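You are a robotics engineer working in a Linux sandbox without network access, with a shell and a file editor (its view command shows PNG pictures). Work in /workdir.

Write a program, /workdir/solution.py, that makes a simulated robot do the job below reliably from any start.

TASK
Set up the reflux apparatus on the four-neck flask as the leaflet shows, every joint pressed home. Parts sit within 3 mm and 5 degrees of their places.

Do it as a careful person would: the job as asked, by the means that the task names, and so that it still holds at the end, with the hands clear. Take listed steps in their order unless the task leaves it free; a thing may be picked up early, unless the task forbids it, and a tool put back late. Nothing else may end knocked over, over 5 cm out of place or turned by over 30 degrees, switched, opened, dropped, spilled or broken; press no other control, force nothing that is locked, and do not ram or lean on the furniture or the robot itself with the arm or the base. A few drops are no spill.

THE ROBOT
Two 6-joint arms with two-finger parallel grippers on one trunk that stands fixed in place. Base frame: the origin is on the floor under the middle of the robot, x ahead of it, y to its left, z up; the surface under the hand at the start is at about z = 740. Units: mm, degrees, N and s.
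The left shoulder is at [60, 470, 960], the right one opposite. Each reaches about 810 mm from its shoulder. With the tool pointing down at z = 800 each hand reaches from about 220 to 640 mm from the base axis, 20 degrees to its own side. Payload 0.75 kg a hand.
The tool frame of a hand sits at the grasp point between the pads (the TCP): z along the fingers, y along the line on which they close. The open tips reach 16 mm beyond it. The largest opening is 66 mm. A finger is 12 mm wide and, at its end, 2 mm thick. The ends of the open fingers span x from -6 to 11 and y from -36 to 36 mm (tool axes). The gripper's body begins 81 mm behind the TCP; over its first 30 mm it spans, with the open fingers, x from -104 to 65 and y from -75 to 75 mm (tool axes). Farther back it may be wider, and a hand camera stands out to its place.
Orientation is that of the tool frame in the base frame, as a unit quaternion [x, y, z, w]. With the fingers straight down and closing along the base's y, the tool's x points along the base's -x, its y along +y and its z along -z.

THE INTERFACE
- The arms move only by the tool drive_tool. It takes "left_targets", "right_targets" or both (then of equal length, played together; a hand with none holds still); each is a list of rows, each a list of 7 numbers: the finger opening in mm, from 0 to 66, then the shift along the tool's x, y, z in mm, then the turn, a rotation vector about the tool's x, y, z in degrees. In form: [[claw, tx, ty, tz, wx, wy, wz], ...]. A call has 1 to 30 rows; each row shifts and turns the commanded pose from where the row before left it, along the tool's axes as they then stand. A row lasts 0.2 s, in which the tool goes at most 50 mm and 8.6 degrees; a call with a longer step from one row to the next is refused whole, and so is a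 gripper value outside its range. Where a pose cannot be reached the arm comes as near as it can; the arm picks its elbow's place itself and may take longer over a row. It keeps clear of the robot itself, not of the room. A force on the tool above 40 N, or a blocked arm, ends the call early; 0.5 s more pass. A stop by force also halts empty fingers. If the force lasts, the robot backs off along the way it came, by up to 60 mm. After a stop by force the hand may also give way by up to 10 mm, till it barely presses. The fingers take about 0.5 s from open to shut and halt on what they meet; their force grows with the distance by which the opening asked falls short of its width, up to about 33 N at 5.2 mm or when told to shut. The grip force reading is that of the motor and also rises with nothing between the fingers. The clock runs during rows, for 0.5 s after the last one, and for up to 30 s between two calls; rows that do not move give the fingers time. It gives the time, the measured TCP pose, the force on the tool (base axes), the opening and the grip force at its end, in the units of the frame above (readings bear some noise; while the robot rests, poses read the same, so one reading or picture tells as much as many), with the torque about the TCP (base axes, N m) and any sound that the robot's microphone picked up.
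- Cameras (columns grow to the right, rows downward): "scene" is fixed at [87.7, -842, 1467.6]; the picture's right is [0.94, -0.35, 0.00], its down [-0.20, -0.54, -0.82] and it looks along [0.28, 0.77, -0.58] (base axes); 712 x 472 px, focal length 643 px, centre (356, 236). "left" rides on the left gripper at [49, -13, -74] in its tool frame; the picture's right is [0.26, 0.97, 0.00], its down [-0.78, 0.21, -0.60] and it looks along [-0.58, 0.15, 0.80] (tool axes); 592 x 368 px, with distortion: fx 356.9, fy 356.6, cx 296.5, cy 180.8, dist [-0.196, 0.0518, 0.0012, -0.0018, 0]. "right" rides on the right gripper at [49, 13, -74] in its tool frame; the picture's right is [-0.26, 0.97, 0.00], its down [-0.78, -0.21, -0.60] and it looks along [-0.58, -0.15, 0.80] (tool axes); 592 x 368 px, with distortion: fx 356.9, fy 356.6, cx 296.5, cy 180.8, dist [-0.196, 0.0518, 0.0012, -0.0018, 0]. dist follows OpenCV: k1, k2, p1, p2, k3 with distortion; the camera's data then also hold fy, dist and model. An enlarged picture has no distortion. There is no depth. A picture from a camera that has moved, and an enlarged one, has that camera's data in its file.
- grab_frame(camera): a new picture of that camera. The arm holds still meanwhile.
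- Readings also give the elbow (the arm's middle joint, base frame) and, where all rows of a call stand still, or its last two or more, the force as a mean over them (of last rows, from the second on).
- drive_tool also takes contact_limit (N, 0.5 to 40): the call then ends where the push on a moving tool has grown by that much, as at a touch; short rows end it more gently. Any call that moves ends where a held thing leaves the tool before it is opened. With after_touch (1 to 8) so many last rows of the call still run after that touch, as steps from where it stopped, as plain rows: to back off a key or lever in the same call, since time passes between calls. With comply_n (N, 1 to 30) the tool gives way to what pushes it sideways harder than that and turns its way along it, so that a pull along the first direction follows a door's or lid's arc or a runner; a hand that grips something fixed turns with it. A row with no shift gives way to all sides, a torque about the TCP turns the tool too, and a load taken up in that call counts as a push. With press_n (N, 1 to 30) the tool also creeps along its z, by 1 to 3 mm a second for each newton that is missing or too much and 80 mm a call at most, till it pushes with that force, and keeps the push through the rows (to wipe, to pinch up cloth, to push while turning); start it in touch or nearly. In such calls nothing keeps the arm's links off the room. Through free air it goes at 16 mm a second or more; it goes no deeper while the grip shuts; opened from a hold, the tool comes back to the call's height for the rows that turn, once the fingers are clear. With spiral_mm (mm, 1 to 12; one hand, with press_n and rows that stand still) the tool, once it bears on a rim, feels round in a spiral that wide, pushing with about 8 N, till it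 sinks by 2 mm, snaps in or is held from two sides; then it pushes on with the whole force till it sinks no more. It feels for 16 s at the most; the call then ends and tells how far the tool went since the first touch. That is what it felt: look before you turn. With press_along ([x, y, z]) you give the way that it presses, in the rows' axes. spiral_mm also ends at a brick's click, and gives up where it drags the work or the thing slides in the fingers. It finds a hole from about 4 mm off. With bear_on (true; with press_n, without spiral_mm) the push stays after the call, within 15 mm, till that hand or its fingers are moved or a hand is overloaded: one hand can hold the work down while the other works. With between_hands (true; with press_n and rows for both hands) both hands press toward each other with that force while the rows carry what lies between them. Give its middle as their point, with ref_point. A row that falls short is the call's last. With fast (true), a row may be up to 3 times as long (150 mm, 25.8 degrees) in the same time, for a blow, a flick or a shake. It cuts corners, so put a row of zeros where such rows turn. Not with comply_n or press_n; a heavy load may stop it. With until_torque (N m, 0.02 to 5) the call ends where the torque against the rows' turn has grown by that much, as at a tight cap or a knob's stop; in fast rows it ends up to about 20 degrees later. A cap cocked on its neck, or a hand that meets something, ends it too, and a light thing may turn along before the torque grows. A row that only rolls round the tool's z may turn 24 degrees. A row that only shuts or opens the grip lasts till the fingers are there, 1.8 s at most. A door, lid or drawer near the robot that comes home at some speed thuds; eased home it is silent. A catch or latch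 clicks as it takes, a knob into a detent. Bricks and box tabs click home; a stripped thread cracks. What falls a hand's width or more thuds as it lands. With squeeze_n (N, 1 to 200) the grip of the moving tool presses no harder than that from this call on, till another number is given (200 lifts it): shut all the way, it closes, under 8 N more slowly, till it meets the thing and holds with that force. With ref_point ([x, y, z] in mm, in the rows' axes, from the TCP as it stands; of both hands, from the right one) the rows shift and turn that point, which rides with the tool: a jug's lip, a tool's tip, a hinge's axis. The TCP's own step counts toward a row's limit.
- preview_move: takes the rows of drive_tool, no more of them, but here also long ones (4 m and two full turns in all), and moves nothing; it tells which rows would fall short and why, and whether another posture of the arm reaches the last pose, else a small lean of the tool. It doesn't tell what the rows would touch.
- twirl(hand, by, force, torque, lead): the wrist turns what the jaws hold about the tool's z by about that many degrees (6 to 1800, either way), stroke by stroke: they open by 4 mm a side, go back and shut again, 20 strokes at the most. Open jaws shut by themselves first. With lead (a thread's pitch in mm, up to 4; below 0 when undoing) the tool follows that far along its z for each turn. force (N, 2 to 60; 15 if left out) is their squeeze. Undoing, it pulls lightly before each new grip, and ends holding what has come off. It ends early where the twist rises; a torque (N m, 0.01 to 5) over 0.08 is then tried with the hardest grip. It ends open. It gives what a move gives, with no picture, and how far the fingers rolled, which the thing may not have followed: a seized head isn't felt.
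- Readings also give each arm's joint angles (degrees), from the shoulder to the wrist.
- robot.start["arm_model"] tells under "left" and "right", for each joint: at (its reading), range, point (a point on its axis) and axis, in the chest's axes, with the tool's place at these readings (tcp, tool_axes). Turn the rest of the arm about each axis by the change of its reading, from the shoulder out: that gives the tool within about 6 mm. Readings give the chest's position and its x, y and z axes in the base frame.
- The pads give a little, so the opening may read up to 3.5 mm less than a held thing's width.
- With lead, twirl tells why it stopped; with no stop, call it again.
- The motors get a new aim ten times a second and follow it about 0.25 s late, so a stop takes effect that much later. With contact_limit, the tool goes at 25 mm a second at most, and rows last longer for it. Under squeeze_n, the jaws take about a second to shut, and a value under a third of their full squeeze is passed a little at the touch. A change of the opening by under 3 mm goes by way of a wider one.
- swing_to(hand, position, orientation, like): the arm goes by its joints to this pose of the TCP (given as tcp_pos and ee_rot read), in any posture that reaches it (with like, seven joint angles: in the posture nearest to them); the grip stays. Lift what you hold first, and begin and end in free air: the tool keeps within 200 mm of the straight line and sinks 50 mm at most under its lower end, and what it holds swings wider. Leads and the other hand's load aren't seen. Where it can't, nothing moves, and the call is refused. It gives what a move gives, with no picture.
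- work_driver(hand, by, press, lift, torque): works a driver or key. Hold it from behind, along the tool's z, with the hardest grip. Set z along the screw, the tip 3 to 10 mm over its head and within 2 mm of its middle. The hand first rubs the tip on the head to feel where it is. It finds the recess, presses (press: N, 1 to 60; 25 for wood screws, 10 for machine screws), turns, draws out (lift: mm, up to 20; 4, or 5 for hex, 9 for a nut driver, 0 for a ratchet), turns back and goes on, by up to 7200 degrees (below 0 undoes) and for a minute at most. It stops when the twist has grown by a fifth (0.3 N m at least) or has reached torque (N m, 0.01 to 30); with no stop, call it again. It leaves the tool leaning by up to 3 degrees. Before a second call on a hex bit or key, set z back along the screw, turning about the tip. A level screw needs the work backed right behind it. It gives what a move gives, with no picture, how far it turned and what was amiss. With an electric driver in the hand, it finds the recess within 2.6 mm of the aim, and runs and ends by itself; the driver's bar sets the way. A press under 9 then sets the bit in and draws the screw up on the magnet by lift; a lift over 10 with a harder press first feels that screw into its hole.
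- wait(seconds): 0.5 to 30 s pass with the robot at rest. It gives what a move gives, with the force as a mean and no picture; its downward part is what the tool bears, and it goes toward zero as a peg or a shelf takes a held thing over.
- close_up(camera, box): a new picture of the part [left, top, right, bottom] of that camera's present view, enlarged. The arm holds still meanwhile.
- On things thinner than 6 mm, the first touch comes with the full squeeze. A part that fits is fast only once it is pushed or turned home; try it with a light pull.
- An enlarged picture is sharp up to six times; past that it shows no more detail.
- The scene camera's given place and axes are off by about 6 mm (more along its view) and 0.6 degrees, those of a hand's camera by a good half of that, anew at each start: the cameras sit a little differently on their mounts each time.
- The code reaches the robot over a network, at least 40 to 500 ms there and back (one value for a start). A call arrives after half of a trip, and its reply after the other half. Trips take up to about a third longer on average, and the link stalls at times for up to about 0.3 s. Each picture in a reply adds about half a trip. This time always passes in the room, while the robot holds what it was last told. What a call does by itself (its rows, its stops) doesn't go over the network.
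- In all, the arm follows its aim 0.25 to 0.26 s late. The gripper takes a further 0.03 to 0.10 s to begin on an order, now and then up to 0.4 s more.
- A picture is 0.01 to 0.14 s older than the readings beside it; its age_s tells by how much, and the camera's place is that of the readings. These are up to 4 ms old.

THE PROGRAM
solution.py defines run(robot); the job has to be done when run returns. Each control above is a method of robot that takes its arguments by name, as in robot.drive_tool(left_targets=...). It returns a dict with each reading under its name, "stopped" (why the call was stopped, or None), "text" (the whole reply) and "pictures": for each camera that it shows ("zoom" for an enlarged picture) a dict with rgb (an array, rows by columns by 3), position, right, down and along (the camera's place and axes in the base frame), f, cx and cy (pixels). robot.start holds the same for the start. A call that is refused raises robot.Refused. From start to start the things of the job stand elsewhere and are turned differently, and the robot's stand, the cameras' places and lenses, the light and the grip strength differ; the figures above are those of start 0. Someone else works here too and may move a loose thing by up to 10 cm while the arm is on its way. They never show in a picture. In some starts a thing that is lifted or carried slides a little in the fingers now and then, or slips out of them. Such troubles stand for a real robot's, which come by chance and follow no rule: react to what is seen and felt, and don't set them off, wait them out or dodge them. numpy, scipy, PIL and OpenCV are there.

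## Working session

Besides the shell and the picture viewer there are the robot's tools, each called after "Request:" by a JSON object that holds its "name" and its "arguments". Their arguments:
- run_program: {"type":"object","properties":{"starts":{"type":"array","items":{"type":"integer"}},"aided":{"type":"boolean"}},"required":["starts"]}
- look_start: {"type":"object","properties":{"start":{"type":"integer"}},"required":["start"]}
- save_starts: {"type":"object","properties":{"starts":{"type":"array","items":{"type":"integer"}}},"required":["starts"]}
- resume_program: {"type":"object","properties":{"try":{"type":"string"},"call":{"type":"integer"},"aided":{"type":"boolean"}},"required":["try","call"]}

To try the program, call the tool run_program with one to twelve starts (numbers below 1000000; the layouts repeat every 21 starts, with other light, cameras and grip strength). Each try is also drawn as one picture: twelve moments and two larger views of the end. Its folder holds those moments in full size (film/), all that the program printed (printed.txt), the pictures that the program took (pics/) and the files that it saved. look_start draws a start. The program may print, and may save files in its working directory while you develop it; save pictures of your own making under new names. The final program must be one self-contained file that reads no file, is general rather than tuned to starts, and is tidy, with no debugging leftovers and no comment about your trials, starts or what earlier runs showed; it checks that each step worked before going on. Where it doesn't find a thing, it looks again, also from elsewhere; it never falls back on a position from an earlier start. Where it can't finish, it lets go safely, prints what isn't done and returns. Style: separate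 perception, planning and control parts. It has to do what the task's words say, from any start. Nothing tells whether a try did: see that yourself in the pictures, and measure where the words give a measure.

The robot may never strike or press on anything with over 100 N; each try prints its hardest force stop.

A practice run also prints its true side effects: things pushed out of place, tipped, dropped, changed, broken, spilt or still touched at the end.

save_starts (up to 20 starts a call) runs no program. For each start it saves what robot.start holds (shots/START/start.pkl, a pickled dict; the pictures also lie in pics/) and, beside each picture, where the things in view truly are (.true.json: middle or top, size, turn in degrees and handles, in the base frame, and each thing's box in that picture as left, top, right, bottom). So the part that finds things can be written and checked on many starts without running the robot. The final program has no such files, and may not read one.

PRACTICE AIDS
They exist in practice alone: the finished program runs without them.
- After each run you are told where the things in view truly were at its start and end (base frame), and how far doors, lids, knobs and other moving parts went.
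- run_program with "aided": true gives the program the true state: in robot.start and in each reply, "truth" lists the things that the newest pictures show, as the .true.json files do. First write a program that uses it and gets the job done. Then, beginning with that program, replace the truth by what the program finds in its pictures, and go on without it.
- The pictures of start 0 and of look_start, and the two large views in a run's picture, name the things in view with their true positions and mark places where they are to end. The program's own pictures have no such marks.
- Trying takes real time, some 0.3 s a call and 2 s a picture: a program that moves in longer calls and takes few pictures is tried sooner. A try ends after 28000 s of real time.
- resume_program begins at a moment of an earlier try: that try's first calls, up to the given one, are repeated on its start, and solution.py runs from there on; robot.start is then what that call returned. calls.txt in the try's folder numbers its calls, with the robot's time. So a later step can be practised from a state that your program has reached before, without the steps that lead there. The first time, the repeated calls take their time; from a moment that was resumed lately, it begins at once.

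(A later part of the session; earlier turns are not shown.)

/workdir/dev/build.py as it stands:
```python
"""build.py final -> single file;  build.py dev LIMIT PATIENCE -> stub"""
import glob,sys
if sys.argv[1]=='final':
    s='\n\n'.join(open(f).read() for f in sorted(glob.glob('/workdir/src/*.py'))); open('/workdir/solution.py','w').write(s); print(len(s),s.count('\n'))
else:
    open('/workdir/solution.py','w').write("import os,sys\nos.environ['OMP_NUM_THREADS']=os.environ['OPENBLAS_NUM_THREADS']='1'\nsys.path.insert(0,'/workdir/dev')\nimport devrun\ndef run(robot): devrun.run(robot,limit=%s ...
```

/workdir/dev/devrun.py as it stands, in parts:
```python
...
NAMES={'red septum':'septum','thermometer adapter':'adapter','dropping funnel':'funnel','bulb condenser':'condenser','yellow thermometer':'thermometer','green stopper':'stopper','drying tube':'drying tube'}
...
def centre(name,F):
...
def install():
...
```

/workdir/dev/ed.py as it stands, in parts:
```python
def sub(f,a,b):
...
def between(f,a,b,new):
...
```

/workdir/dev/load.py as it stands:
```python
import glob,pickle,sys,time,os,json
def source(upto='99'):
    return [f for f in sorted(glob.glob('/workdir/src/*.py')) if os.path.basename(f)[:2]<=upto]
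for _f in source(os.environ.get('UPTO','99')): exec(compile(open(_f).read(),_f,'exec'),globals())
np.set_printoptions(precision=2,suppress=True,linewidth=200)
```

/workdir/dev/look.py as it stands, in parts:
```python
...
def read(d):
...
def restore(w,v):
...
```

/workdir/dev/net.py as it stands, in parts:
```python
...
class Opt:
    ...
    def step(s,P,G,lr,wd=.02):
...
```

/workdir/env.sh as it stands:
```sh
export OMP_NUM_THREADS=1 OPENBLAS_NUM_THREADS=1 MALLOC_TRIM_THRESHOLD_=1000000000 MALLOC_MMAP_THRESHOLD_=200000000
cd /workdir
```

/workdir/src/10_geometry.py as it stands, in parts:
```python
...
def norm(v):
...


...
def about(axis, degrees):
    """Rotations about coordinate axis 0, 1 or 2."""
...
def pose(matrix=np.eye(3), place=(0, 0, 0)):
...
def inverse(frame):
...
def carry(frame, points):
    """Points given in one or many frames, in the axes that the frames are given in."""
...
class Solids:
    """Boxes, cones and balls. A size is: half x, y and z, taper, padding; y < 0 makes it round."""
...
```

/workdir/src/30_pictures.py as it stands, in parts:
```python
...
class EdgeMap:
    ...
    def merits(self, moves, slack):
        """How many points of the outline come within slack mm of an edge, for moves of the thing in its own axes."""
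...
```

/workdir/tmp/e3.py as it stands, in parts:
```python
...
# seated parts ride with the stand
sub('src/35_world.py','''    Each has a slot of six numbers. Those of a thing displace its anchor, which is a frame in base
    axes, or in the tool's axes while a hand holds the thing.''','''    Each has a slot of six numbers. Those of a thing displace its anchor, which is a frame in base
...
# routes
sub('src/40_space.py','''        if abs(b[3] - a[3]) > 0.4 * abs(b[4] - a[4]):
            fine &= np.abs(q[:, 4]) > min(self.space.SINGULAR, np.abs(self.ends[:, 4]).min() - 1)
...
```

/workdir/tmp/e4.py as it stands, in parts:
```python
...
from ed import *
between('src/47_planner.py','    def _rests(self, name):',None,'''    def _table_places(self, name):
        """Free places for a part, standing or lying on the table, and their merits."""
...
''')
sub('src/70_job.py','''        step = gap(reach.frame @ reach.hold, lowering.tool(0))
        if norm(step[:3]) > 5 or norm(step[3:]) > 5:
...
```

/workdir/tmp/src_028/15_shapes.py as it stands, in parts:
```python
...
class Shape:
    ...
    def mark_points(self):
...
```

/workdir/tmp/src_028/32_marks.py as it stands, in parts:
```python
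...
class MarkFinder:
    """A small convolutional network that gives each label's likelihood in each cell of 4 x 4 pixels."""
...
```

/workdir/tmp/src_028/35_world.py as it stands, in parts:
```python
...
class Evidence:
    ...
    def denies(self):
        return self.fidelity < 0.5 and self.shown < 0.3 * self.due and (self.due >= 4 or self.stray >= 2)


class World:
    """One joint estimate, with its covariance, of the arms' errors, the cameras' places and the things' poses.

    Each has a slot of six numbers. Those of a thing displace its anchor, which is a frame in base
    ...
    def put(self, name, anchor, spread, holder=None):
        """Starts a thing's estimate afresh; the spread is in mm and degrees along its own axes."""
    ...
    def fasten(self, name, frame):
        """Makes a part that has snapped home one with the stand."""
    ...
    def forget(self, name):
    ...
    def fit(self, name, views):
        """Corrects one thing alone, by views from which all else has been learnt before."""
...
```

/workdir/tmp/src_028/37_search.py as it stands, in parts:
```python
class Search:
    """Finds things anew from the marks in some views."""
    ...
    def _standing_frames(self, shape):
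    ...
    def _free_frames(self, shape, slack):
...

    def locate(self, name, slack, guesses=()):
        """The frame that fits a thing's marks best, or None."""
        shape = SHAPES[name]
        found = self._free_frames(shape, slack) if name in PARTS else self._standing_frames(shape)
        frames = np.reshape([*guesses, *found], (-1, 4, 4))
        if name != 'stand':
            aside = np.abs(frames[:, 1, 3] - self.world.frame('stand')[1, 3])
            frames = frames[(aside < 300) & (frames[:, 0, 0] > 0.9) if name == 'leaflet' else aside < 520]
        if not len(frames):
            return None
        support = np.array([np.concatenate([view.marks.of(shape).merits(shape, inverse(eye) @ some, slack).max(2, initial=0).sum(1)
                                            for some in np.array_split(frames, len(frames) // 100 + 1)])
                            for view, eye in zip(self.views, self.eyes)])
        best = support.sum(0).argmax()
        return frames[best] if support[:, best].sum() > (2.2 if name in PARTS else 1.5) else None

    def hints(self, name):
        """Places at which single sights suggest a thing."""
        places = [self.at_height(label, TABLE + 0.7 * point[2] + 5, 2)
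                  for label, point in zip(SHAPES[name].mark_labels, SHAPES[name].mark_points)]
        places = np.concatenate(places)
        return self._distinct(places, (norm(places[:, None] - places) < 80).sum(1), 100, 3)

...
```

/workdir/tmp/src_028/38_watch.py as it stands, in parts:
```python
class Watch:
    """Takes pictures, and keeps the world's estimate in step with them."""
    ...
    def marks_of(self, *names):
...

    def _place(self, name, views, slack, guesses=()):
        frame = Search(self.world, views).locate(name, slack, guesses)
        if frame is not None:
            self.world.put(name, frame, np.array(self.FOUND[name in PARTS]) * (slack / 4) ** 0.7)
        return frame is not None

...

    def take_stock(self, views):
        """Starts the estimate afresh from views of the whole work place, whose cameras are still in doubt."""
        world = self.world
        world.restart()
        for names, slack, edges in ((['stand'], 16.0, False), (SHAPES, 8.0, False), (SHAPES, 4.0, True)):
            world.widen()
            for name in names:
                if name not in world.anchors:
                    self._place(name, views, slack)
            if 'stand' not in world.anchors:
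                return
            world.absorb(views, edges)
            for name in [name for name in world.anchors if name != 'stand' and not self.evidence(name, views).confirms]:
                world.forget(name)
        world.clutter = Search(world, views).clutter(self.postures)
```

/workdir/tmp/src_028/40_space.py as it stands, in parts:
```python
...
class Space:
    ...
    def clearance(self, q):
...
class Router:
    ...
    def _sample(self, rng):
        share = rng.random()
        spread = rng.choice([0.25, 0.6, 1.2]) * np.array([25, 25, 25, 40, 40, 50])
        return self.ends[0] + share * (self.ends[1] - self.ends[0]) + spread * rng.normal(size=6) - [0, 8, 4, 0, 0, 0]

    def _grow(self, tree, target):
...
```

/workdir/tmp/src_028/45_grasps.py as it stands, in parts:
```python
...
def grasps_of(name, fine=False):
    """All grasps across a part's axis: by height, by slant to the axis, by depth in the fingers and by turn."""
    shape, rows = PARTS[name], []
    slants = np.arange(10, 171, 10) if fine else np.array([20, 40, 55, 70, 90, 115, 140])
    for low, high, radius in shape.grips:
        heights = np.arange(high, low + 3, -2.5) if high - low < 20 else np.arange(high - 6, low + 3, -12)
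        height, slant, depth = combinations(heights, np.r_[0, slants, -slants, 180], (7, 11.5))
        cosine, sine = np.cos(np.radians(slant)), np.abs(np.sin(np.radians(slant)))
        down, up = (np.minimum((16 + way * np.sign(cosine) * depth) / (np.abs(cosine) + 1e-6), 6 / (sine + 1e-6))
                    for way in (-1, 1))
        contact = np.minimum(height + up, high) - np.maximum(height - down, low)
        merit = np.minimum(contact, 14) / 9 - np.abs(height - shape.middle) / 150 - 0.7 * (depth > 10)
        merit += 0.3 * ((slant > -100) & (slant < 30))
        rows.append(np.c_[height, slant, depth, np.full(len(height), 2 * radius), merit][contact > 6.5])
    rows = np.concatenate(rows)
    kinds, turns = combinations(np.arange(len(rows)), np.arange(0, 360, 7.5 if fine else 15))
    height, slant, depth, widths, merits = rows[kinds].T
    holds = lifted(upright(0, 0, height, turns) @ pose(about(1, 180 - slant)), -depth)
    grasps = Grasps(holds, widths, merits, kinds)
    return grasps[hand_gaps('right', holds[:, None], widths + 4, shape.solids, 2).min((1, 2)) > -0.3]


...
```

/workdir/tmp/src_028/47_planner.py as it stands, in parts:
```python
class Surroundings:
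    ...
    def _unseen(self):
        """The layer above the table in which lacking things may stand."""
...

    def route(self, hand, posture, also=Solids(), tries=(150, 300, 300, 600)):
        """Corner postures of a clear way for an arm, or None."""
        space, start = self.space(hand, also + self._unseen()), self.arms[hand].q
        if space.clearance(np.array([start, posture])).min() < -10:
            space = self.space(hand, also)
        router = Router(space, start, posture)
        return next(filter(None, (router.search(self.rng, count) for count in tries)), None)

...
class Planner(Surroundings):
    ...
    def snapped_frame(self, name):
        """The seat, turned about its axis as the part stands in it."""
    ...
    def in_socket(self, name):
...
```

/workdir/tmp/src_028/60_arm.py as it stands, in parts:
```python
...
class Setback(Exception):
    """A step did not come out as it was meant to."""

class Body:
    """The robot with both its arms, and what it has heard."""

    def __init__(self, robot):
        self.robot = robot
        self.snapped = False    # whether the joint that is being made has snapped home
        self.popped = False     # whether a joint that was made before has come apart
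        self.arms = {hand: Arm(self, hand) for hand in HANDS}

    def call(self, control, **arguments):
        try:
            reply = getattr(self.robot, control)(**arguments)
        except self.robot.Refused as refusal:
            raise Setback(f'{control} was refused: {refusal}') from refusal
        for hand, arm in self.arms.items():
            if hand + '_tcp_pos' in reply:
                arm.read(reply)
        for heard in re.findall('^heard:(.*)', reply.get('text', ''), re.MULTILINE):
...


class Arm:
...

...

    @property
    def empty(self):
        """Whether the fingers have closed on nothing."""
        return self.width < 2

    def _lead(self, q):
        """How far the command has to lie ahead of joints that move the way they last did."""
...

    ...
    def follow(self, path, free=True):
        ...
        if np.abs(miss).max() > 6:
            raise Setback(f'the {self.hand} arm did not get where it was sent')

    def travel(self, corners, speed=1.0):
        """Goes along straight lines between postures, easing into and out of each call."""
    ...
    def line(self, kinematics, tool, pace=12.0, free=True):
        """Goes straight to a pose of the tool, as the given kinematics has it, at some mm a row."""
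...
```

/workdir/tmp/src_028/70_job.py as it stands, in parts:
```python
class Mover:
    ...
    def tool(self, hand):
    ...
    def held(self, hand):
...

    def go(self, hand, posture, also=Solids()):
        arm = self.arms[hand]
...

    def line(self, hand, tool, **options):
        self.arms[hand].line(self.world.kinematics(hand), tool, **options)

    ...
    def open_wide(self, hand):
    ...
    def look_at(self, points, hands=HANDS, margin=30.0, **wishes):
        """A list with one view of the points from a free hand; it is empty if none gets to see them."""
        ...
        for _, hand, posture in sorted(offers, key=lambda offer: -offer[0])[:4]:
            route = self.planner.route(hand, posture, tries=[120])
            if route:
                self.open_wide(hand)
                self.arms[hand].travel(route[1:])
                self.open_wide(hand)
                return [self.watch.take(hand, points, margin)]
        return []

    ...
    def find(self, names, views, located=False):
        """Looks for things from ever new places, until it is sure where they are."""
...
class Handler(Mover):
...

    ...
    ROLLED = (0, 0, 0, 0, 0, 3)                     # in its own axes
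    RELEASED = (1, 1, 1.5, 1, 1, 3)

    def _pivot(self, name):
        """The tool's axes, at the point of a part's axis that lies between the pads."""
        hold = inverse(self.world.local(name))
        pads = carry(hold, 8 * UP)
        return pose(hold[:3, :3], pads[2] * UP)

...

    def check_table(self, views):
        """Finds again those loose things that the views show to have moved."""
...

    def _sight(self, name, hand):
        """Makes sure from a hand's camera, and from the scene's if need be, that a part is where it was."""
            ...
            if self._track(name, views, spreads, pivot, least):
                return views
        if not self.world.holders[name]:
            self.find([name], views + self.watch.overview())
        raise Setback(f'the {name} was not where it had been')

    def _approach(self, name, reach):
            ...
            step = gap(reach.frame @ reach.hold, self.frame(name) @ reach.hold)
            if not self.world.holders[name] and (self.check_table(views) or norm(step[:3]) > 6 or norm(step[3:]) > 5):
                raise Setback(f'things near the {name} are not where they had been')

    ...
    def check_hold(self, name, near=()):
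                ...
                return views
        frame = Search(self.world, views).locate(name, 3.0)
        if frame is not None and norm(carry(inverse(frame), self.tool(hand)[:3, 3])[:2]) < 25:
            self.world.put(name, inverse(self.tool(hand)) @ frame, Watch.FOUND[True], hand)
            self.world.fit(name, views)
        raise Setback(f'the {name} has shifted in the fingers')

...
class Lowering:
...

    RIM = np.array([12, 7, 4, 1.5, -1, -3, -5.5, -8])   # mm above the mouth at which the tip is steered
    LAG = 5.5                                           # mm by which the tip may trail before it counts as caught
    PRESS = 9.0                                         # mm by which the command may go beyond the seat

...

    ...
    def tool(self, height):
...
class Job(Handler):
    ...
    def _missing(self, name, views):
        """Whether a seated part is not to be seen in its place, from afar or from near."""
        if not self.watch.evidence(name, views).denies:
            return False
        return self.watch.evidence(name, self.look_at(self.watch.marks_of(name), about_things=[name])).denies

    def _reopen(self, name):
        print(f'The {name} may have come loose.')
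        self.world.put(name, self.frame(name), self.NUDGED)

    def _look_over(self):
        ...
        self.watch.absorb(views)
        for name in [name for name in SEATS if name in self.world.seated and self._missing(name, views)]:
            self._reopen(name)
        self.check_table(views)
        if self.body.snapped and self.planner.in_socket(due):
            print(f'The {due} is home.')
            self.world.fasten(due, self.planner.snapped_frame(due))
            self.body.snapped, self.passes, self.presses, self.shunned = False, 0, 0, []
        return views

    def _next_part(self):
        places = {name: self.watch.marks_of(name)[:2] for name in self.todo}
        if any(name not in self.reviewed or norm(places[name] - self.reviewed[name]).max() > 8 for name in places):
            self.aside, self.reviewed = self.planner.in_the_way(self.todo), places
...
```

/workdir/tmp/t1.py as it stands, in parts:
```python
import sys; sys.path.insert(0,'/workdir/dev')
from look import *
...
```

View /workdir/tmp/v.png

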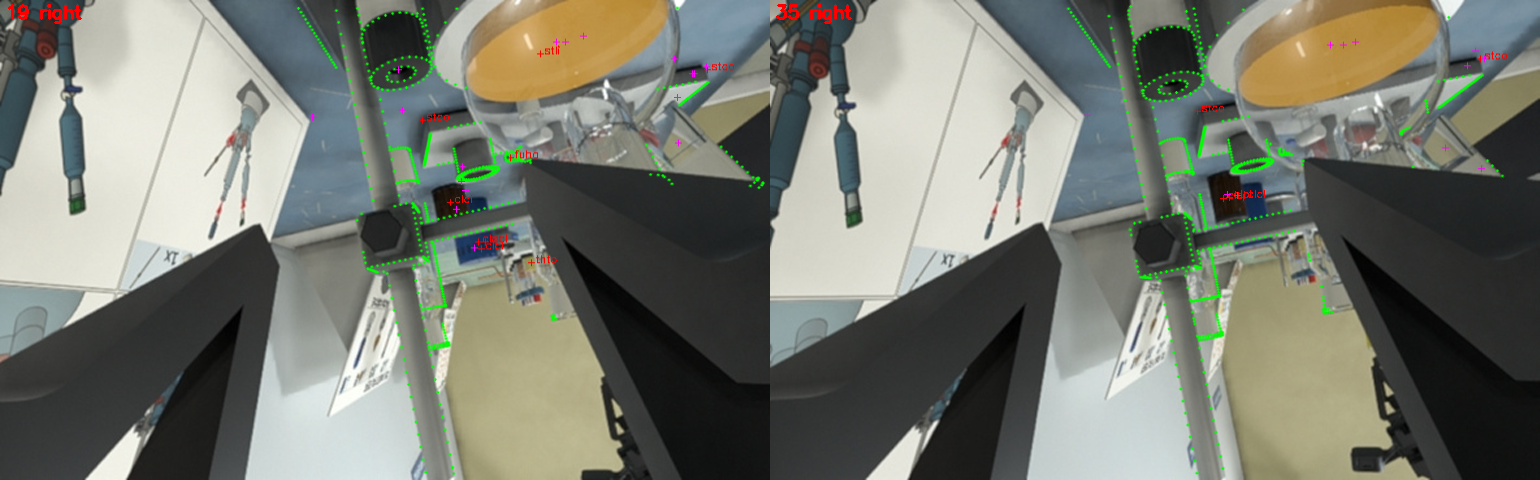

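```bash
cd /workdir && . ./env.sh && cat > tmp/e2.py <<'EOF'
import sys; sys.path.insert(0,'/workdir/dev')
from ed import *
J='src/70_job.py'
# look over: fasten first
between(J, '        for name in [name for name in SEATS if name in self.world.seated and self._missing', '        return views\n\n    def _next_part', '''        if self.body.snapped and self.planner.in_socket(due):
            self.world.fasten(due, self.planner.snapped_frame(due))
            self.body.snapped, self.passes, self.presses, self.shunned = False, 0, 0, []
        for name in [name for name in SEATS if name in self.world.seated and self._missing(name, views)]:
            self._reopen(name)
        if due in self.world.seated:
            print(f'The {due} is home.')
        self.check_table(views)
''')
between(J, '        if not self.watch.evidence(name, views).denies:\n            return False', '\n    def _reopen', '''        if not self.watch.evidence(name, views).refutes:
            return False
        return self.watch.evidence(name, self.look_at(self.watch.marks_of(name), about_things=[name])).refutes
''')
sub('src/35_world.py', '''(self.due >= 4 or self.stray >= 2)
''', '''(self.due >= 4 or self.stray >= 2)

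    @property
    def refutes(self):
        return self.fidelity < 0.45 and self.shown < 0.3 * self.due and self.due >= 2
''')
between(J, '    def check_table(self, views):', '    def _sight(self', '''    def check_table(self, views, trusted=()):
        """Finds again those loose things that the views leave in doubt; tells whether there were any."""
        doubted = {name: self.watch.marks_of(name) for name in self.world.anchors
                   if name not in ('stand', 'leaflet', *self.world.seated, *trusted)
                   and not self.world.holders[name] and self.watch.evidence(name, views).denies}
        if doubted:
            self.find(list(doubted), views)
        self.unmoved |= {name for name, marks in doubted.items()
                         if name in self.world.anchors and norm(self.watch.marks_of(name) - marks).max() < 8}
        return bool(doubted)

''')
sub(J, "if not self.world.holders[name] and (self.check_table(views) or norm(step[:3]) > 6 or norm(step[3:]) > 5):\n                raise Setback(f'things near the {name} are not where they had been')",
"""if not self.world.holders[name]:
                if self.check_table(views, self.unmoved) or norm(step[:3]) > 6 or norm(step[3:]) > 5:
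                    raise Setback(f'things near the {name} may have moved')
        self.unmoved = set()""")
sub(J, '''    RELEASED = (1, 1, 1.5, 1, 1, 3)
''', '''    RELEASED = (1, 1, 1.5, 1, 1, 3)

    def __init__(self, robot):
        super().__init__(robot)
        self.unmoved = set()    # things that were doubted since the last grasp, but were found in their places
''')
sub(J, 'LAG = 5.5 ', 'LAG = 6.5 ')
# re-route
between(J, '    def go(self, hand, posture, also=Solids()):', '    def line(self, hand', '''    def _reach(self, hand, posture, **options):
        """Whether a free way leads to a posture. An arm that goes astray on it takes another from there."""
        for left in (2, 1, 0):
            route = self.planner.route(hand, posture, **options)
            if route is None:
                return False
            try:
                self.arms[hand].travel(route[1:], 0.7 if self.held(hand) else 1.0)
                return True
            except Astray:
                if not left:
                    raise
        return False

    def go(self, hand, posture):
        if not self._reach(hand, posture):
            raise Setback(f'the {hand} arm finds no free way')

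''')
sub(J, '''            route = self.planner.route(hand, posture, tries=[120])
            if route:
                self.open_wide(hand)
                self.arms[hand].travel(route[1:])
                self.open_wide(hand)
''', '''            self.open_wide(hand)
            if self._reach(hand, posture, tries=[120]):
                self.open_wide(hand)
''')
sub('src/60_arm.py', '''class Body:''', '''class Astray(Setback):
    """An arm did not get where it was sent, though nothing stopped it."""


class Body:''')
sub('src/60_arm.py', "raise Setback(f'the {self.hand} arm did not get where it was sent')", "raise Astray(f'the {self.hand} arm did not get where it was sent')")
sub('src/47_planner.py', '''    def route(self, hand, posture, also=Solids(), tries=(150, 300, 300, 600)):
        """Corner postures of a clear way for an arm, or None."""
        space, start = self.space(hand, also + self._unseen()), self.arms[hand].q
        if space.clearance(np.array([start, posture])).min() < -10:
            space = self.space(hand, also)''', '''    def route(self, hand, posture, tries=(150, 300, 300, 600)):
        """Corner postures of a clear way for an arm, or None."""
        space, start = self.space(hand, self._unseen()), self.arms[hand].q
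        if space.clearance(np.array([start, posture])).min() < -10:
            space = self.space(hand)''')
sub('src/40_space.py', '''        return self.ends[0] + share * (self.ends[1] - self.ends[0]) + spread * rng.normal(size=6) - [0, 8, 4, 0, 0, 0]
''', '''        q = self.ends[0] + share * (self.ends[1] - self.ends[0]) + spread * rng.normal(size=6) - [0, 8, 4, 0, 0, 0]
        if self.ends[0, 4] * self.ends[1, 4] > 0:
            q[4] = np.copysign(q[4], self.ends[0, 4])
        return q
''')
sub('src/45_grasps.py', "        merit += 0.3 * ((slant > -100) & (slant < 30))", "        merit += 0.3 * ((slant > -100) & (slant < 30)) + np.minimum(high - height + down, 20) / 12 - 1")
# candidates
sub('src/37_search.py', '''    def locate(self, name, slack, guesses=()):
        """The frame that fits a thing's marks best, or None."""
        shape = SHAPES[name]
        found = self._free_frames(shape, slack) if name in PARTS else self._standing_frames(shape)
        frames = np.reshape([*guesses, *found], (-1, 4, 4))
''', '''    def candidates(self, name, slack, least=2.2):
        """Distinct frames that a thing's marks support, the best first."""
        shape = SHAPES[name]
        frames = np.reshape([*(self._free_frames(shape, slack) if name in PARTS else self._standing_frames(shape))], (-1, 4, 4))
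''')
between('src/37_search.py', '        if not len(frames):\n            return None', '    def hints(', '''        support = sum(np.concatenate([view.marks.of(shape).merits(shape, inverse(eye) @ some, slack).max(2, initial=0).sum(1)
                                      for some in np.array_split(frames, len(frames) // 100 + 1)])
                      for view, eye in zip(self.views, self.eyes)) if len(frames) else np.zeros(0)
        ends, kept = carry(frames, shape.mark_points[:2]), []
        for i in np.argsort(-support):
            if support[i] > (least if name in PARTS else 1.5) and len(kept) < 3:
                kept += [i] * all(norm(ends[i] - ends[j]).max() > 12 for j in kept)
        return frames[kept]

''')
between('src/38_watch.py', '    def _place(self, name', '    def take_stock(', '''    def _place(self, name, frame, slack):
        self.world.put(name, frame, np.array(self.FOUND[name in PARTS]) * (slack / 4) ** 0.7)

    def recognise(self, name, views):
        """Places a thing afresh by the views, or else forgets it."""
        frames = [*Search(self.world, views).candidates(name, 3.0, least=1.2)]
        if name in PARTS:
            frames += [frame @ pose(about(0, 180), PARTS[name].length * UP) for frame in frames[:2]]
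        if name in self.world.anchors:
            frames.insert(1, self.world.frame(name))
        best, merit = None, 0.0
        for frame in frames:
            self._place(name, frame, 3.0)
            self.world.fit(name, views)
            evidence = self.evidence(name, views)
            if evidence.confirms and evidence.merit > merit:
                best, merit = (frame, self.world.estimate), evidence.merit
            if merit > 0.92:
                break
        self.world.forget(name)
        if best:
            self._place(name, best[0], 3.0)
            self.world.estimate = best[1]

''')
sub('src/38_watch.py', '''                if name not in world.anchors:
                    self._place(name, views, slack)
''', '''                for frame in Search(world, views).candidates(name, slack)[:1] if name not in world.anchors else ():
                    self._place(name, frame, slack)
''')
sub('src/35_world.py', '''    @property
    def confirms(self):''', '''    @property
    def merit(self):
        return self.fidelity + 0.3 * self.shown / max(self.due, 1)

    @property
    def confirms(self):''')
sub(J, '''        frame = Search(self.world, views).locate(name, 3.0)
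        if frame is not None and norm(carry(inverse(frame), self.tool(hand)[:3, 3])[:2]) < 25:
            self.world.put(name, inverse(self.tool(hand)) @ frame, Watch.FOUND[True], hand)
            self.world.fit(name, views)
''', '''        for frame in Search(self.world, views).candidates(name, 3.0):
            if norm(carry(inverse(frame), self.tool(hand)[:3, 3])[:2]) < 25:
                self.world.put(name, inverse(self.tool(hand)) @ frame, Watch.FOUND[True], hand)
                self.world.fit(name, views)
                break
''')
EOF
python3 tmp/e2.py && grep -n "locate\|\.go(.*also\|route(" src/[0-8]*.py dev/*.py | cut -c1-160; python3 -c "import sys; sys.path.insert(0,'/workdir/dev'); import devrun; devrun.install()"; for r in 2031 2028; do sed 's/ gauge.*//' runs/028_start$r/log.txt | cut -c1-200 | grep -n -A14 -m1 -B6 'cannot be found' | head -40; done
```

```text
src/47_planner.py:56:    def route(self, hand, posture, tries=(150, 300, 300, 600)):
src/70_job.py:22:            route = self.planner.route(hand, posture, **options)
src/70_job.py:93:                return self.find([name for name in SHAPES if name != 'stand'], views, located=True)
src/70_job.py:96:    def find(self, names, views, located=False):
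src/70_job.py:102:            for name in names if not located else ():
src/70_job.py:104:            located = False
dev/survey.py:38:            r=sp.route(a.q,g,rng,120)
19-  41  119  35     look_at [(23, 'right')]
20-  44  128  38     look_at [(25, 'right')]
21-  46  133  41     look_at [(26, 'right')]
22-  49  142  43     look_at [(28, 'left')]
23-  52  153  46     look_at [(29, 'left')]
24-  55  160  49     look_at [(31, 'right')]
25:  55  160  51    !! the septum cannot be found
26-  58  160  52  find septum v32,33,34
27-  60  169  52    look_at [(35, 'right')]
28-  63  173  54    look_at [(37, 'right')]
29-  65  177  55    look_at [(38, 'left')]
30-  68  183  57    look_at [(40, 'right')]
31-  70  188  58    look_at [(41, 'right')]
32-  73  193  60    look_at [(43, 'left')]
33-  75  198  62    look_at [(44, 'right')]
34-  78  204  64    look_at [(46, 'right')]
35-  80  211  65    look_at [(47, 'right')]
36-  83  216  67    look_at [(49, 'right')]
37-  85  221  68    look_at [(50, 'left')]
38-  88  227  70    look_at [(52, 'left')]
39-  88  227  71   !! the septum cannot be found
47-  96  238  66     look_at [(45, 'right')]
48-  99  244  68     look_at [(47, 'left')]
49- 101  248  70     look_at [(48, 'right')]
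50- 104  256  72     look_at [(50, 'left')]
51- 106  263  75     look_at [(51, 'right')]
52- 109  269  77     look_at [(53, 'left')]
53: 109  269  79    !! the adapter cannot be found
54- 112  269  80  find adapter v54,55,56
55- 114  276  80    look_at [(57, 'left')]
56- 117  282  82    look_at [(59, 'left')]
57- 119  285  83    look_at [(60, 'right')]
58- 122  291  85    look_at [(62, 'right')]
59- 124  295  86    look_at [(63, 'left')]
60- 127  302  88    look_at [(65, 'right')]
61- 129  306  90    look_at [(66, 'left')]
62- 132  313  93    look_at [(68, 'right')]
63- 134  318  96    look_at [(69, 'right')]
64- 137  325  99    look_at [(71, 'left')]
65- 140  335 101    look_at [(72, 'right')]
66- 143  341 105    look_at [(74, 'right')]
67- 143  341 108   !! the adapter cannot be found
```

```bash
cd /workdir && . ./env.sh && cat > tmp/rec2.py <<'EOF'
"""run name first last [renet]"""
import sys; sys.path.insert(0,'/workdir/dev')
from look import *
import devrun,types
run,name,a,b=sys.argv[1],sys.argv[2],int(sys.argv[3]),int(sys.argv[4])
w,V=read(glob.glob('runs/'+run+'*')[0]); V={v['i']:v for v in V}
views=[restore(w,V[i]) for i in range(a,b+1)]; w.covariance=V[b]['cov'].copy()
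if len(sys.argv)>5:
    F=MarkFinder()
    for v in views: v.marks=F.find(v.picture)
watch=Watch.__new__(Watch); watch.world=w
T=[t for i in range(a,b+1) for t in V[i]['truth'] or [] if devrun.NAMES.get(t['name'])==name][-1]
print({k:T[k] for k in T if k!='box'})
ev=watch.evidence
def e2(n,vs):
    e=ev(n,vs); F=w.frame(n); print('  cand',devrun.centre(n,F).round(),F[:3,2].round(2),astuple(e),'%.2f'%e.fidelity,e.confirms); return e
watch.evidence=e2
t=time.process_time(); watch.recognise(name,views); print(name in w.anchors,time.process_time()-t)
EOF
python3 tmp/rec2.py 028_start2031 septum 0 31 n; python3 tmp/rec2.py 028_start2031 septum 32 52 n;  python3 tmp/rec2.py 028_start2028 adapter 34 53 n; python3 tmp/rec2.py 028_start2028 adapter 54 74 n; cat tmp/d.log
```

```text
{'name': 'red septum', 'centre': [298.0, -205.0, 761.0], 'size': [26.0, 26.0, 42.0], 'yaw': -34.0, 'tilt': 180, 'foot_top_z': [740.0, 782.0]}
  cand [ 298. -204.  754.] [-0.03  0.14  0.99] (np.float64(43.0), np.float64(39.0), np.float64(1.0), np.float64(814.0), np.float64(270.6168297026661)) 0.33 False
  cand [ 298. -203.  755.] [-0.05  0.32  0.95] (np.float64(44.0), np.float64(38.0), np.float64(2.0), np.float64(807.0), np.float64(262.081179965763)) 0.33 False
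  cand [ 304. -207.  751.] [-0.04  0.18  0.98] (np.float64(43.0), np.float64(35.0), np.float64(6.0), np.float64(810.0), np.float64(289.1032982832104)) 0.36 False
  cand [ 300. -204.  761.] [ 0.01 -0.02 -1.  ] (np.float64(41.0), np.float64(24.0), np.float64(15.0), np.float64(938.0), np.float64(743.5218233968064)) 0.79 True
True 5.407185072000001
{'name': 'red septum', 'centre': [298.0, -205.0, 761.0], 'size': [26.0, 26.0, 42.0], 'yaw': -34.0, 'tilt': 180, 'foot_top_z': [740.0, 782.0]}
  cand [ 304. -205.  753.] [-0.01  0.08  1.  ] (np.float64(29.0), np.float64(24.0), np.float64(1.0), np.float64(726.0), np.float64(239.70789458878065)) 0.33 False
  cand [ 303. -205.  754.] [-0.19  0.1   0.98] (np.float64(29.0), np.float64(23.0), np.float64(1.0), np.float64(733.0), np.float64(232.55274848373517)) 0.32 False
  cand [ 303. -206.  753.] [-0.27  0.3   0.91] (np.float64(29.0), np.float64(18.0), np.float64(3.0), np.float64(718.0), np.float64(220.1521369333879)) 0.31 False
  cand [ 300. -204.  761.] [ 0.   -0.01 -1.  ] (np.float64(28.0), np.float64(16.0), np.float64(6.0), np.float64(792.0), np.float64(604.1567865085475)) 0.76 True
True 3.08282157
{'name': 'thermometer adapter', 'centre': [455.0, -270.0, 769.0], 'size': [24.0, 24.0, 58.0], 'yaw': -25.0, 'tilt': 180, 'foot_top_z': [740.0, 798.0]}
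  cand [ 453. -271.  767.] [-0.18  0.    0.98] (np.float64(40.0), np.float64(3.0), np.float64(1.0), np.float64(1508.0), np.float64(548.8570971906782)) 0.36 False
  cand [ 456. -269.  774.] [-0.09  0.27  0.96] (np.float64(39.0), np.float64(3.0), np.float64(3.0), np.float64(1533.0), np.float64(616.333960684891)) 0.40 False
  cand [ 455. -271.  774.] [0.19 0.19 0.96] (np.float64(39.0), np.float64(1.0), np.float64(4.0), np.float64(1535.0), np.float64(575.1568575757327)) 0.38 False
  cand [ 456. -269.  770.] [ 0. -0. -1.] (np.float64(38.0), np.float64(2.0), np.float64(3.0), np.float64(1479.0), np.float64(1199.2315044547527)) 0.81 True
  cand [ 455. -268.  772.] [ 0.05 -0.21 -0.98] (np.float64(39.0), np.float64(3.0), np.float64(3.0), np.float64(1455.0), np.float64(779.0373231094555)) 0.54 False
True 6.467286683000001
{'name': 'thermometer adapter', 'centre': [455.0, -270.0, 769.0], 'size': [24.0, 24.0, 58.0], 'yaw': -25.0, 'tilt': 180, 'foot_top_z': [740.0, 798.0]}
  cand [ 457. -270.  772.] [0.2  0.01 0.98] (np.float64(42.0), np.float64(9.0), np.float64(2.0), np.float64(1540.0), np.float64(632.7860743016585)) 0.41 False
  cand [ 457. -269.  770.] [0.2  0.04 0.98] (np.float64(43.0), np.float64(8.0), np.float64(2.0), np.float64(1560.0), np.float64(607.1309028701828)) 0.39 False
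  cand [ 457. -266.  769.] [-0.11  0.16  0.98] (np.float64(43.0), np.float64(4.0), np.float64(4.0), np.float64(1577.0), np.float64(616.0307763755)) 0.39 False
  cand [ 456. -270.  771.] [-0.   -0.01 -1.  ] (np.float64(44.0), np.float64(7.0), np.float64(4.0), np.float64(1559.0), np.float64(1268.532000347028)) 0.81 True
  cand [ 456. -269.  769.] [ 0. -0. -1.] (np.float64(44.0), np.float64(9.0), np.float64(4.0), np.float64(1555.0), np.float64(1346.492265943653)) 0.86 True
True 6.757322122000001
3957 100
```

```bash
cd /workdir && . ./env.sh && python3 dev/build.py dev 750 14 && cat solution.py && free -m
```

```text
import os,sys
os.environ['OMP_NUM_THREADS']=os.environ['OPENBLAS_NUM_THREADS']='1'
sys.path.insert(0,'/workdir/dev')
import devrun
def run(robot): devrun.run(robot,limit=750,patience=14)
               total        used        free      shared  buff/cache   available
Mem:            3987        1181        2485          15         554        2805
Swap:              0           0           0
```

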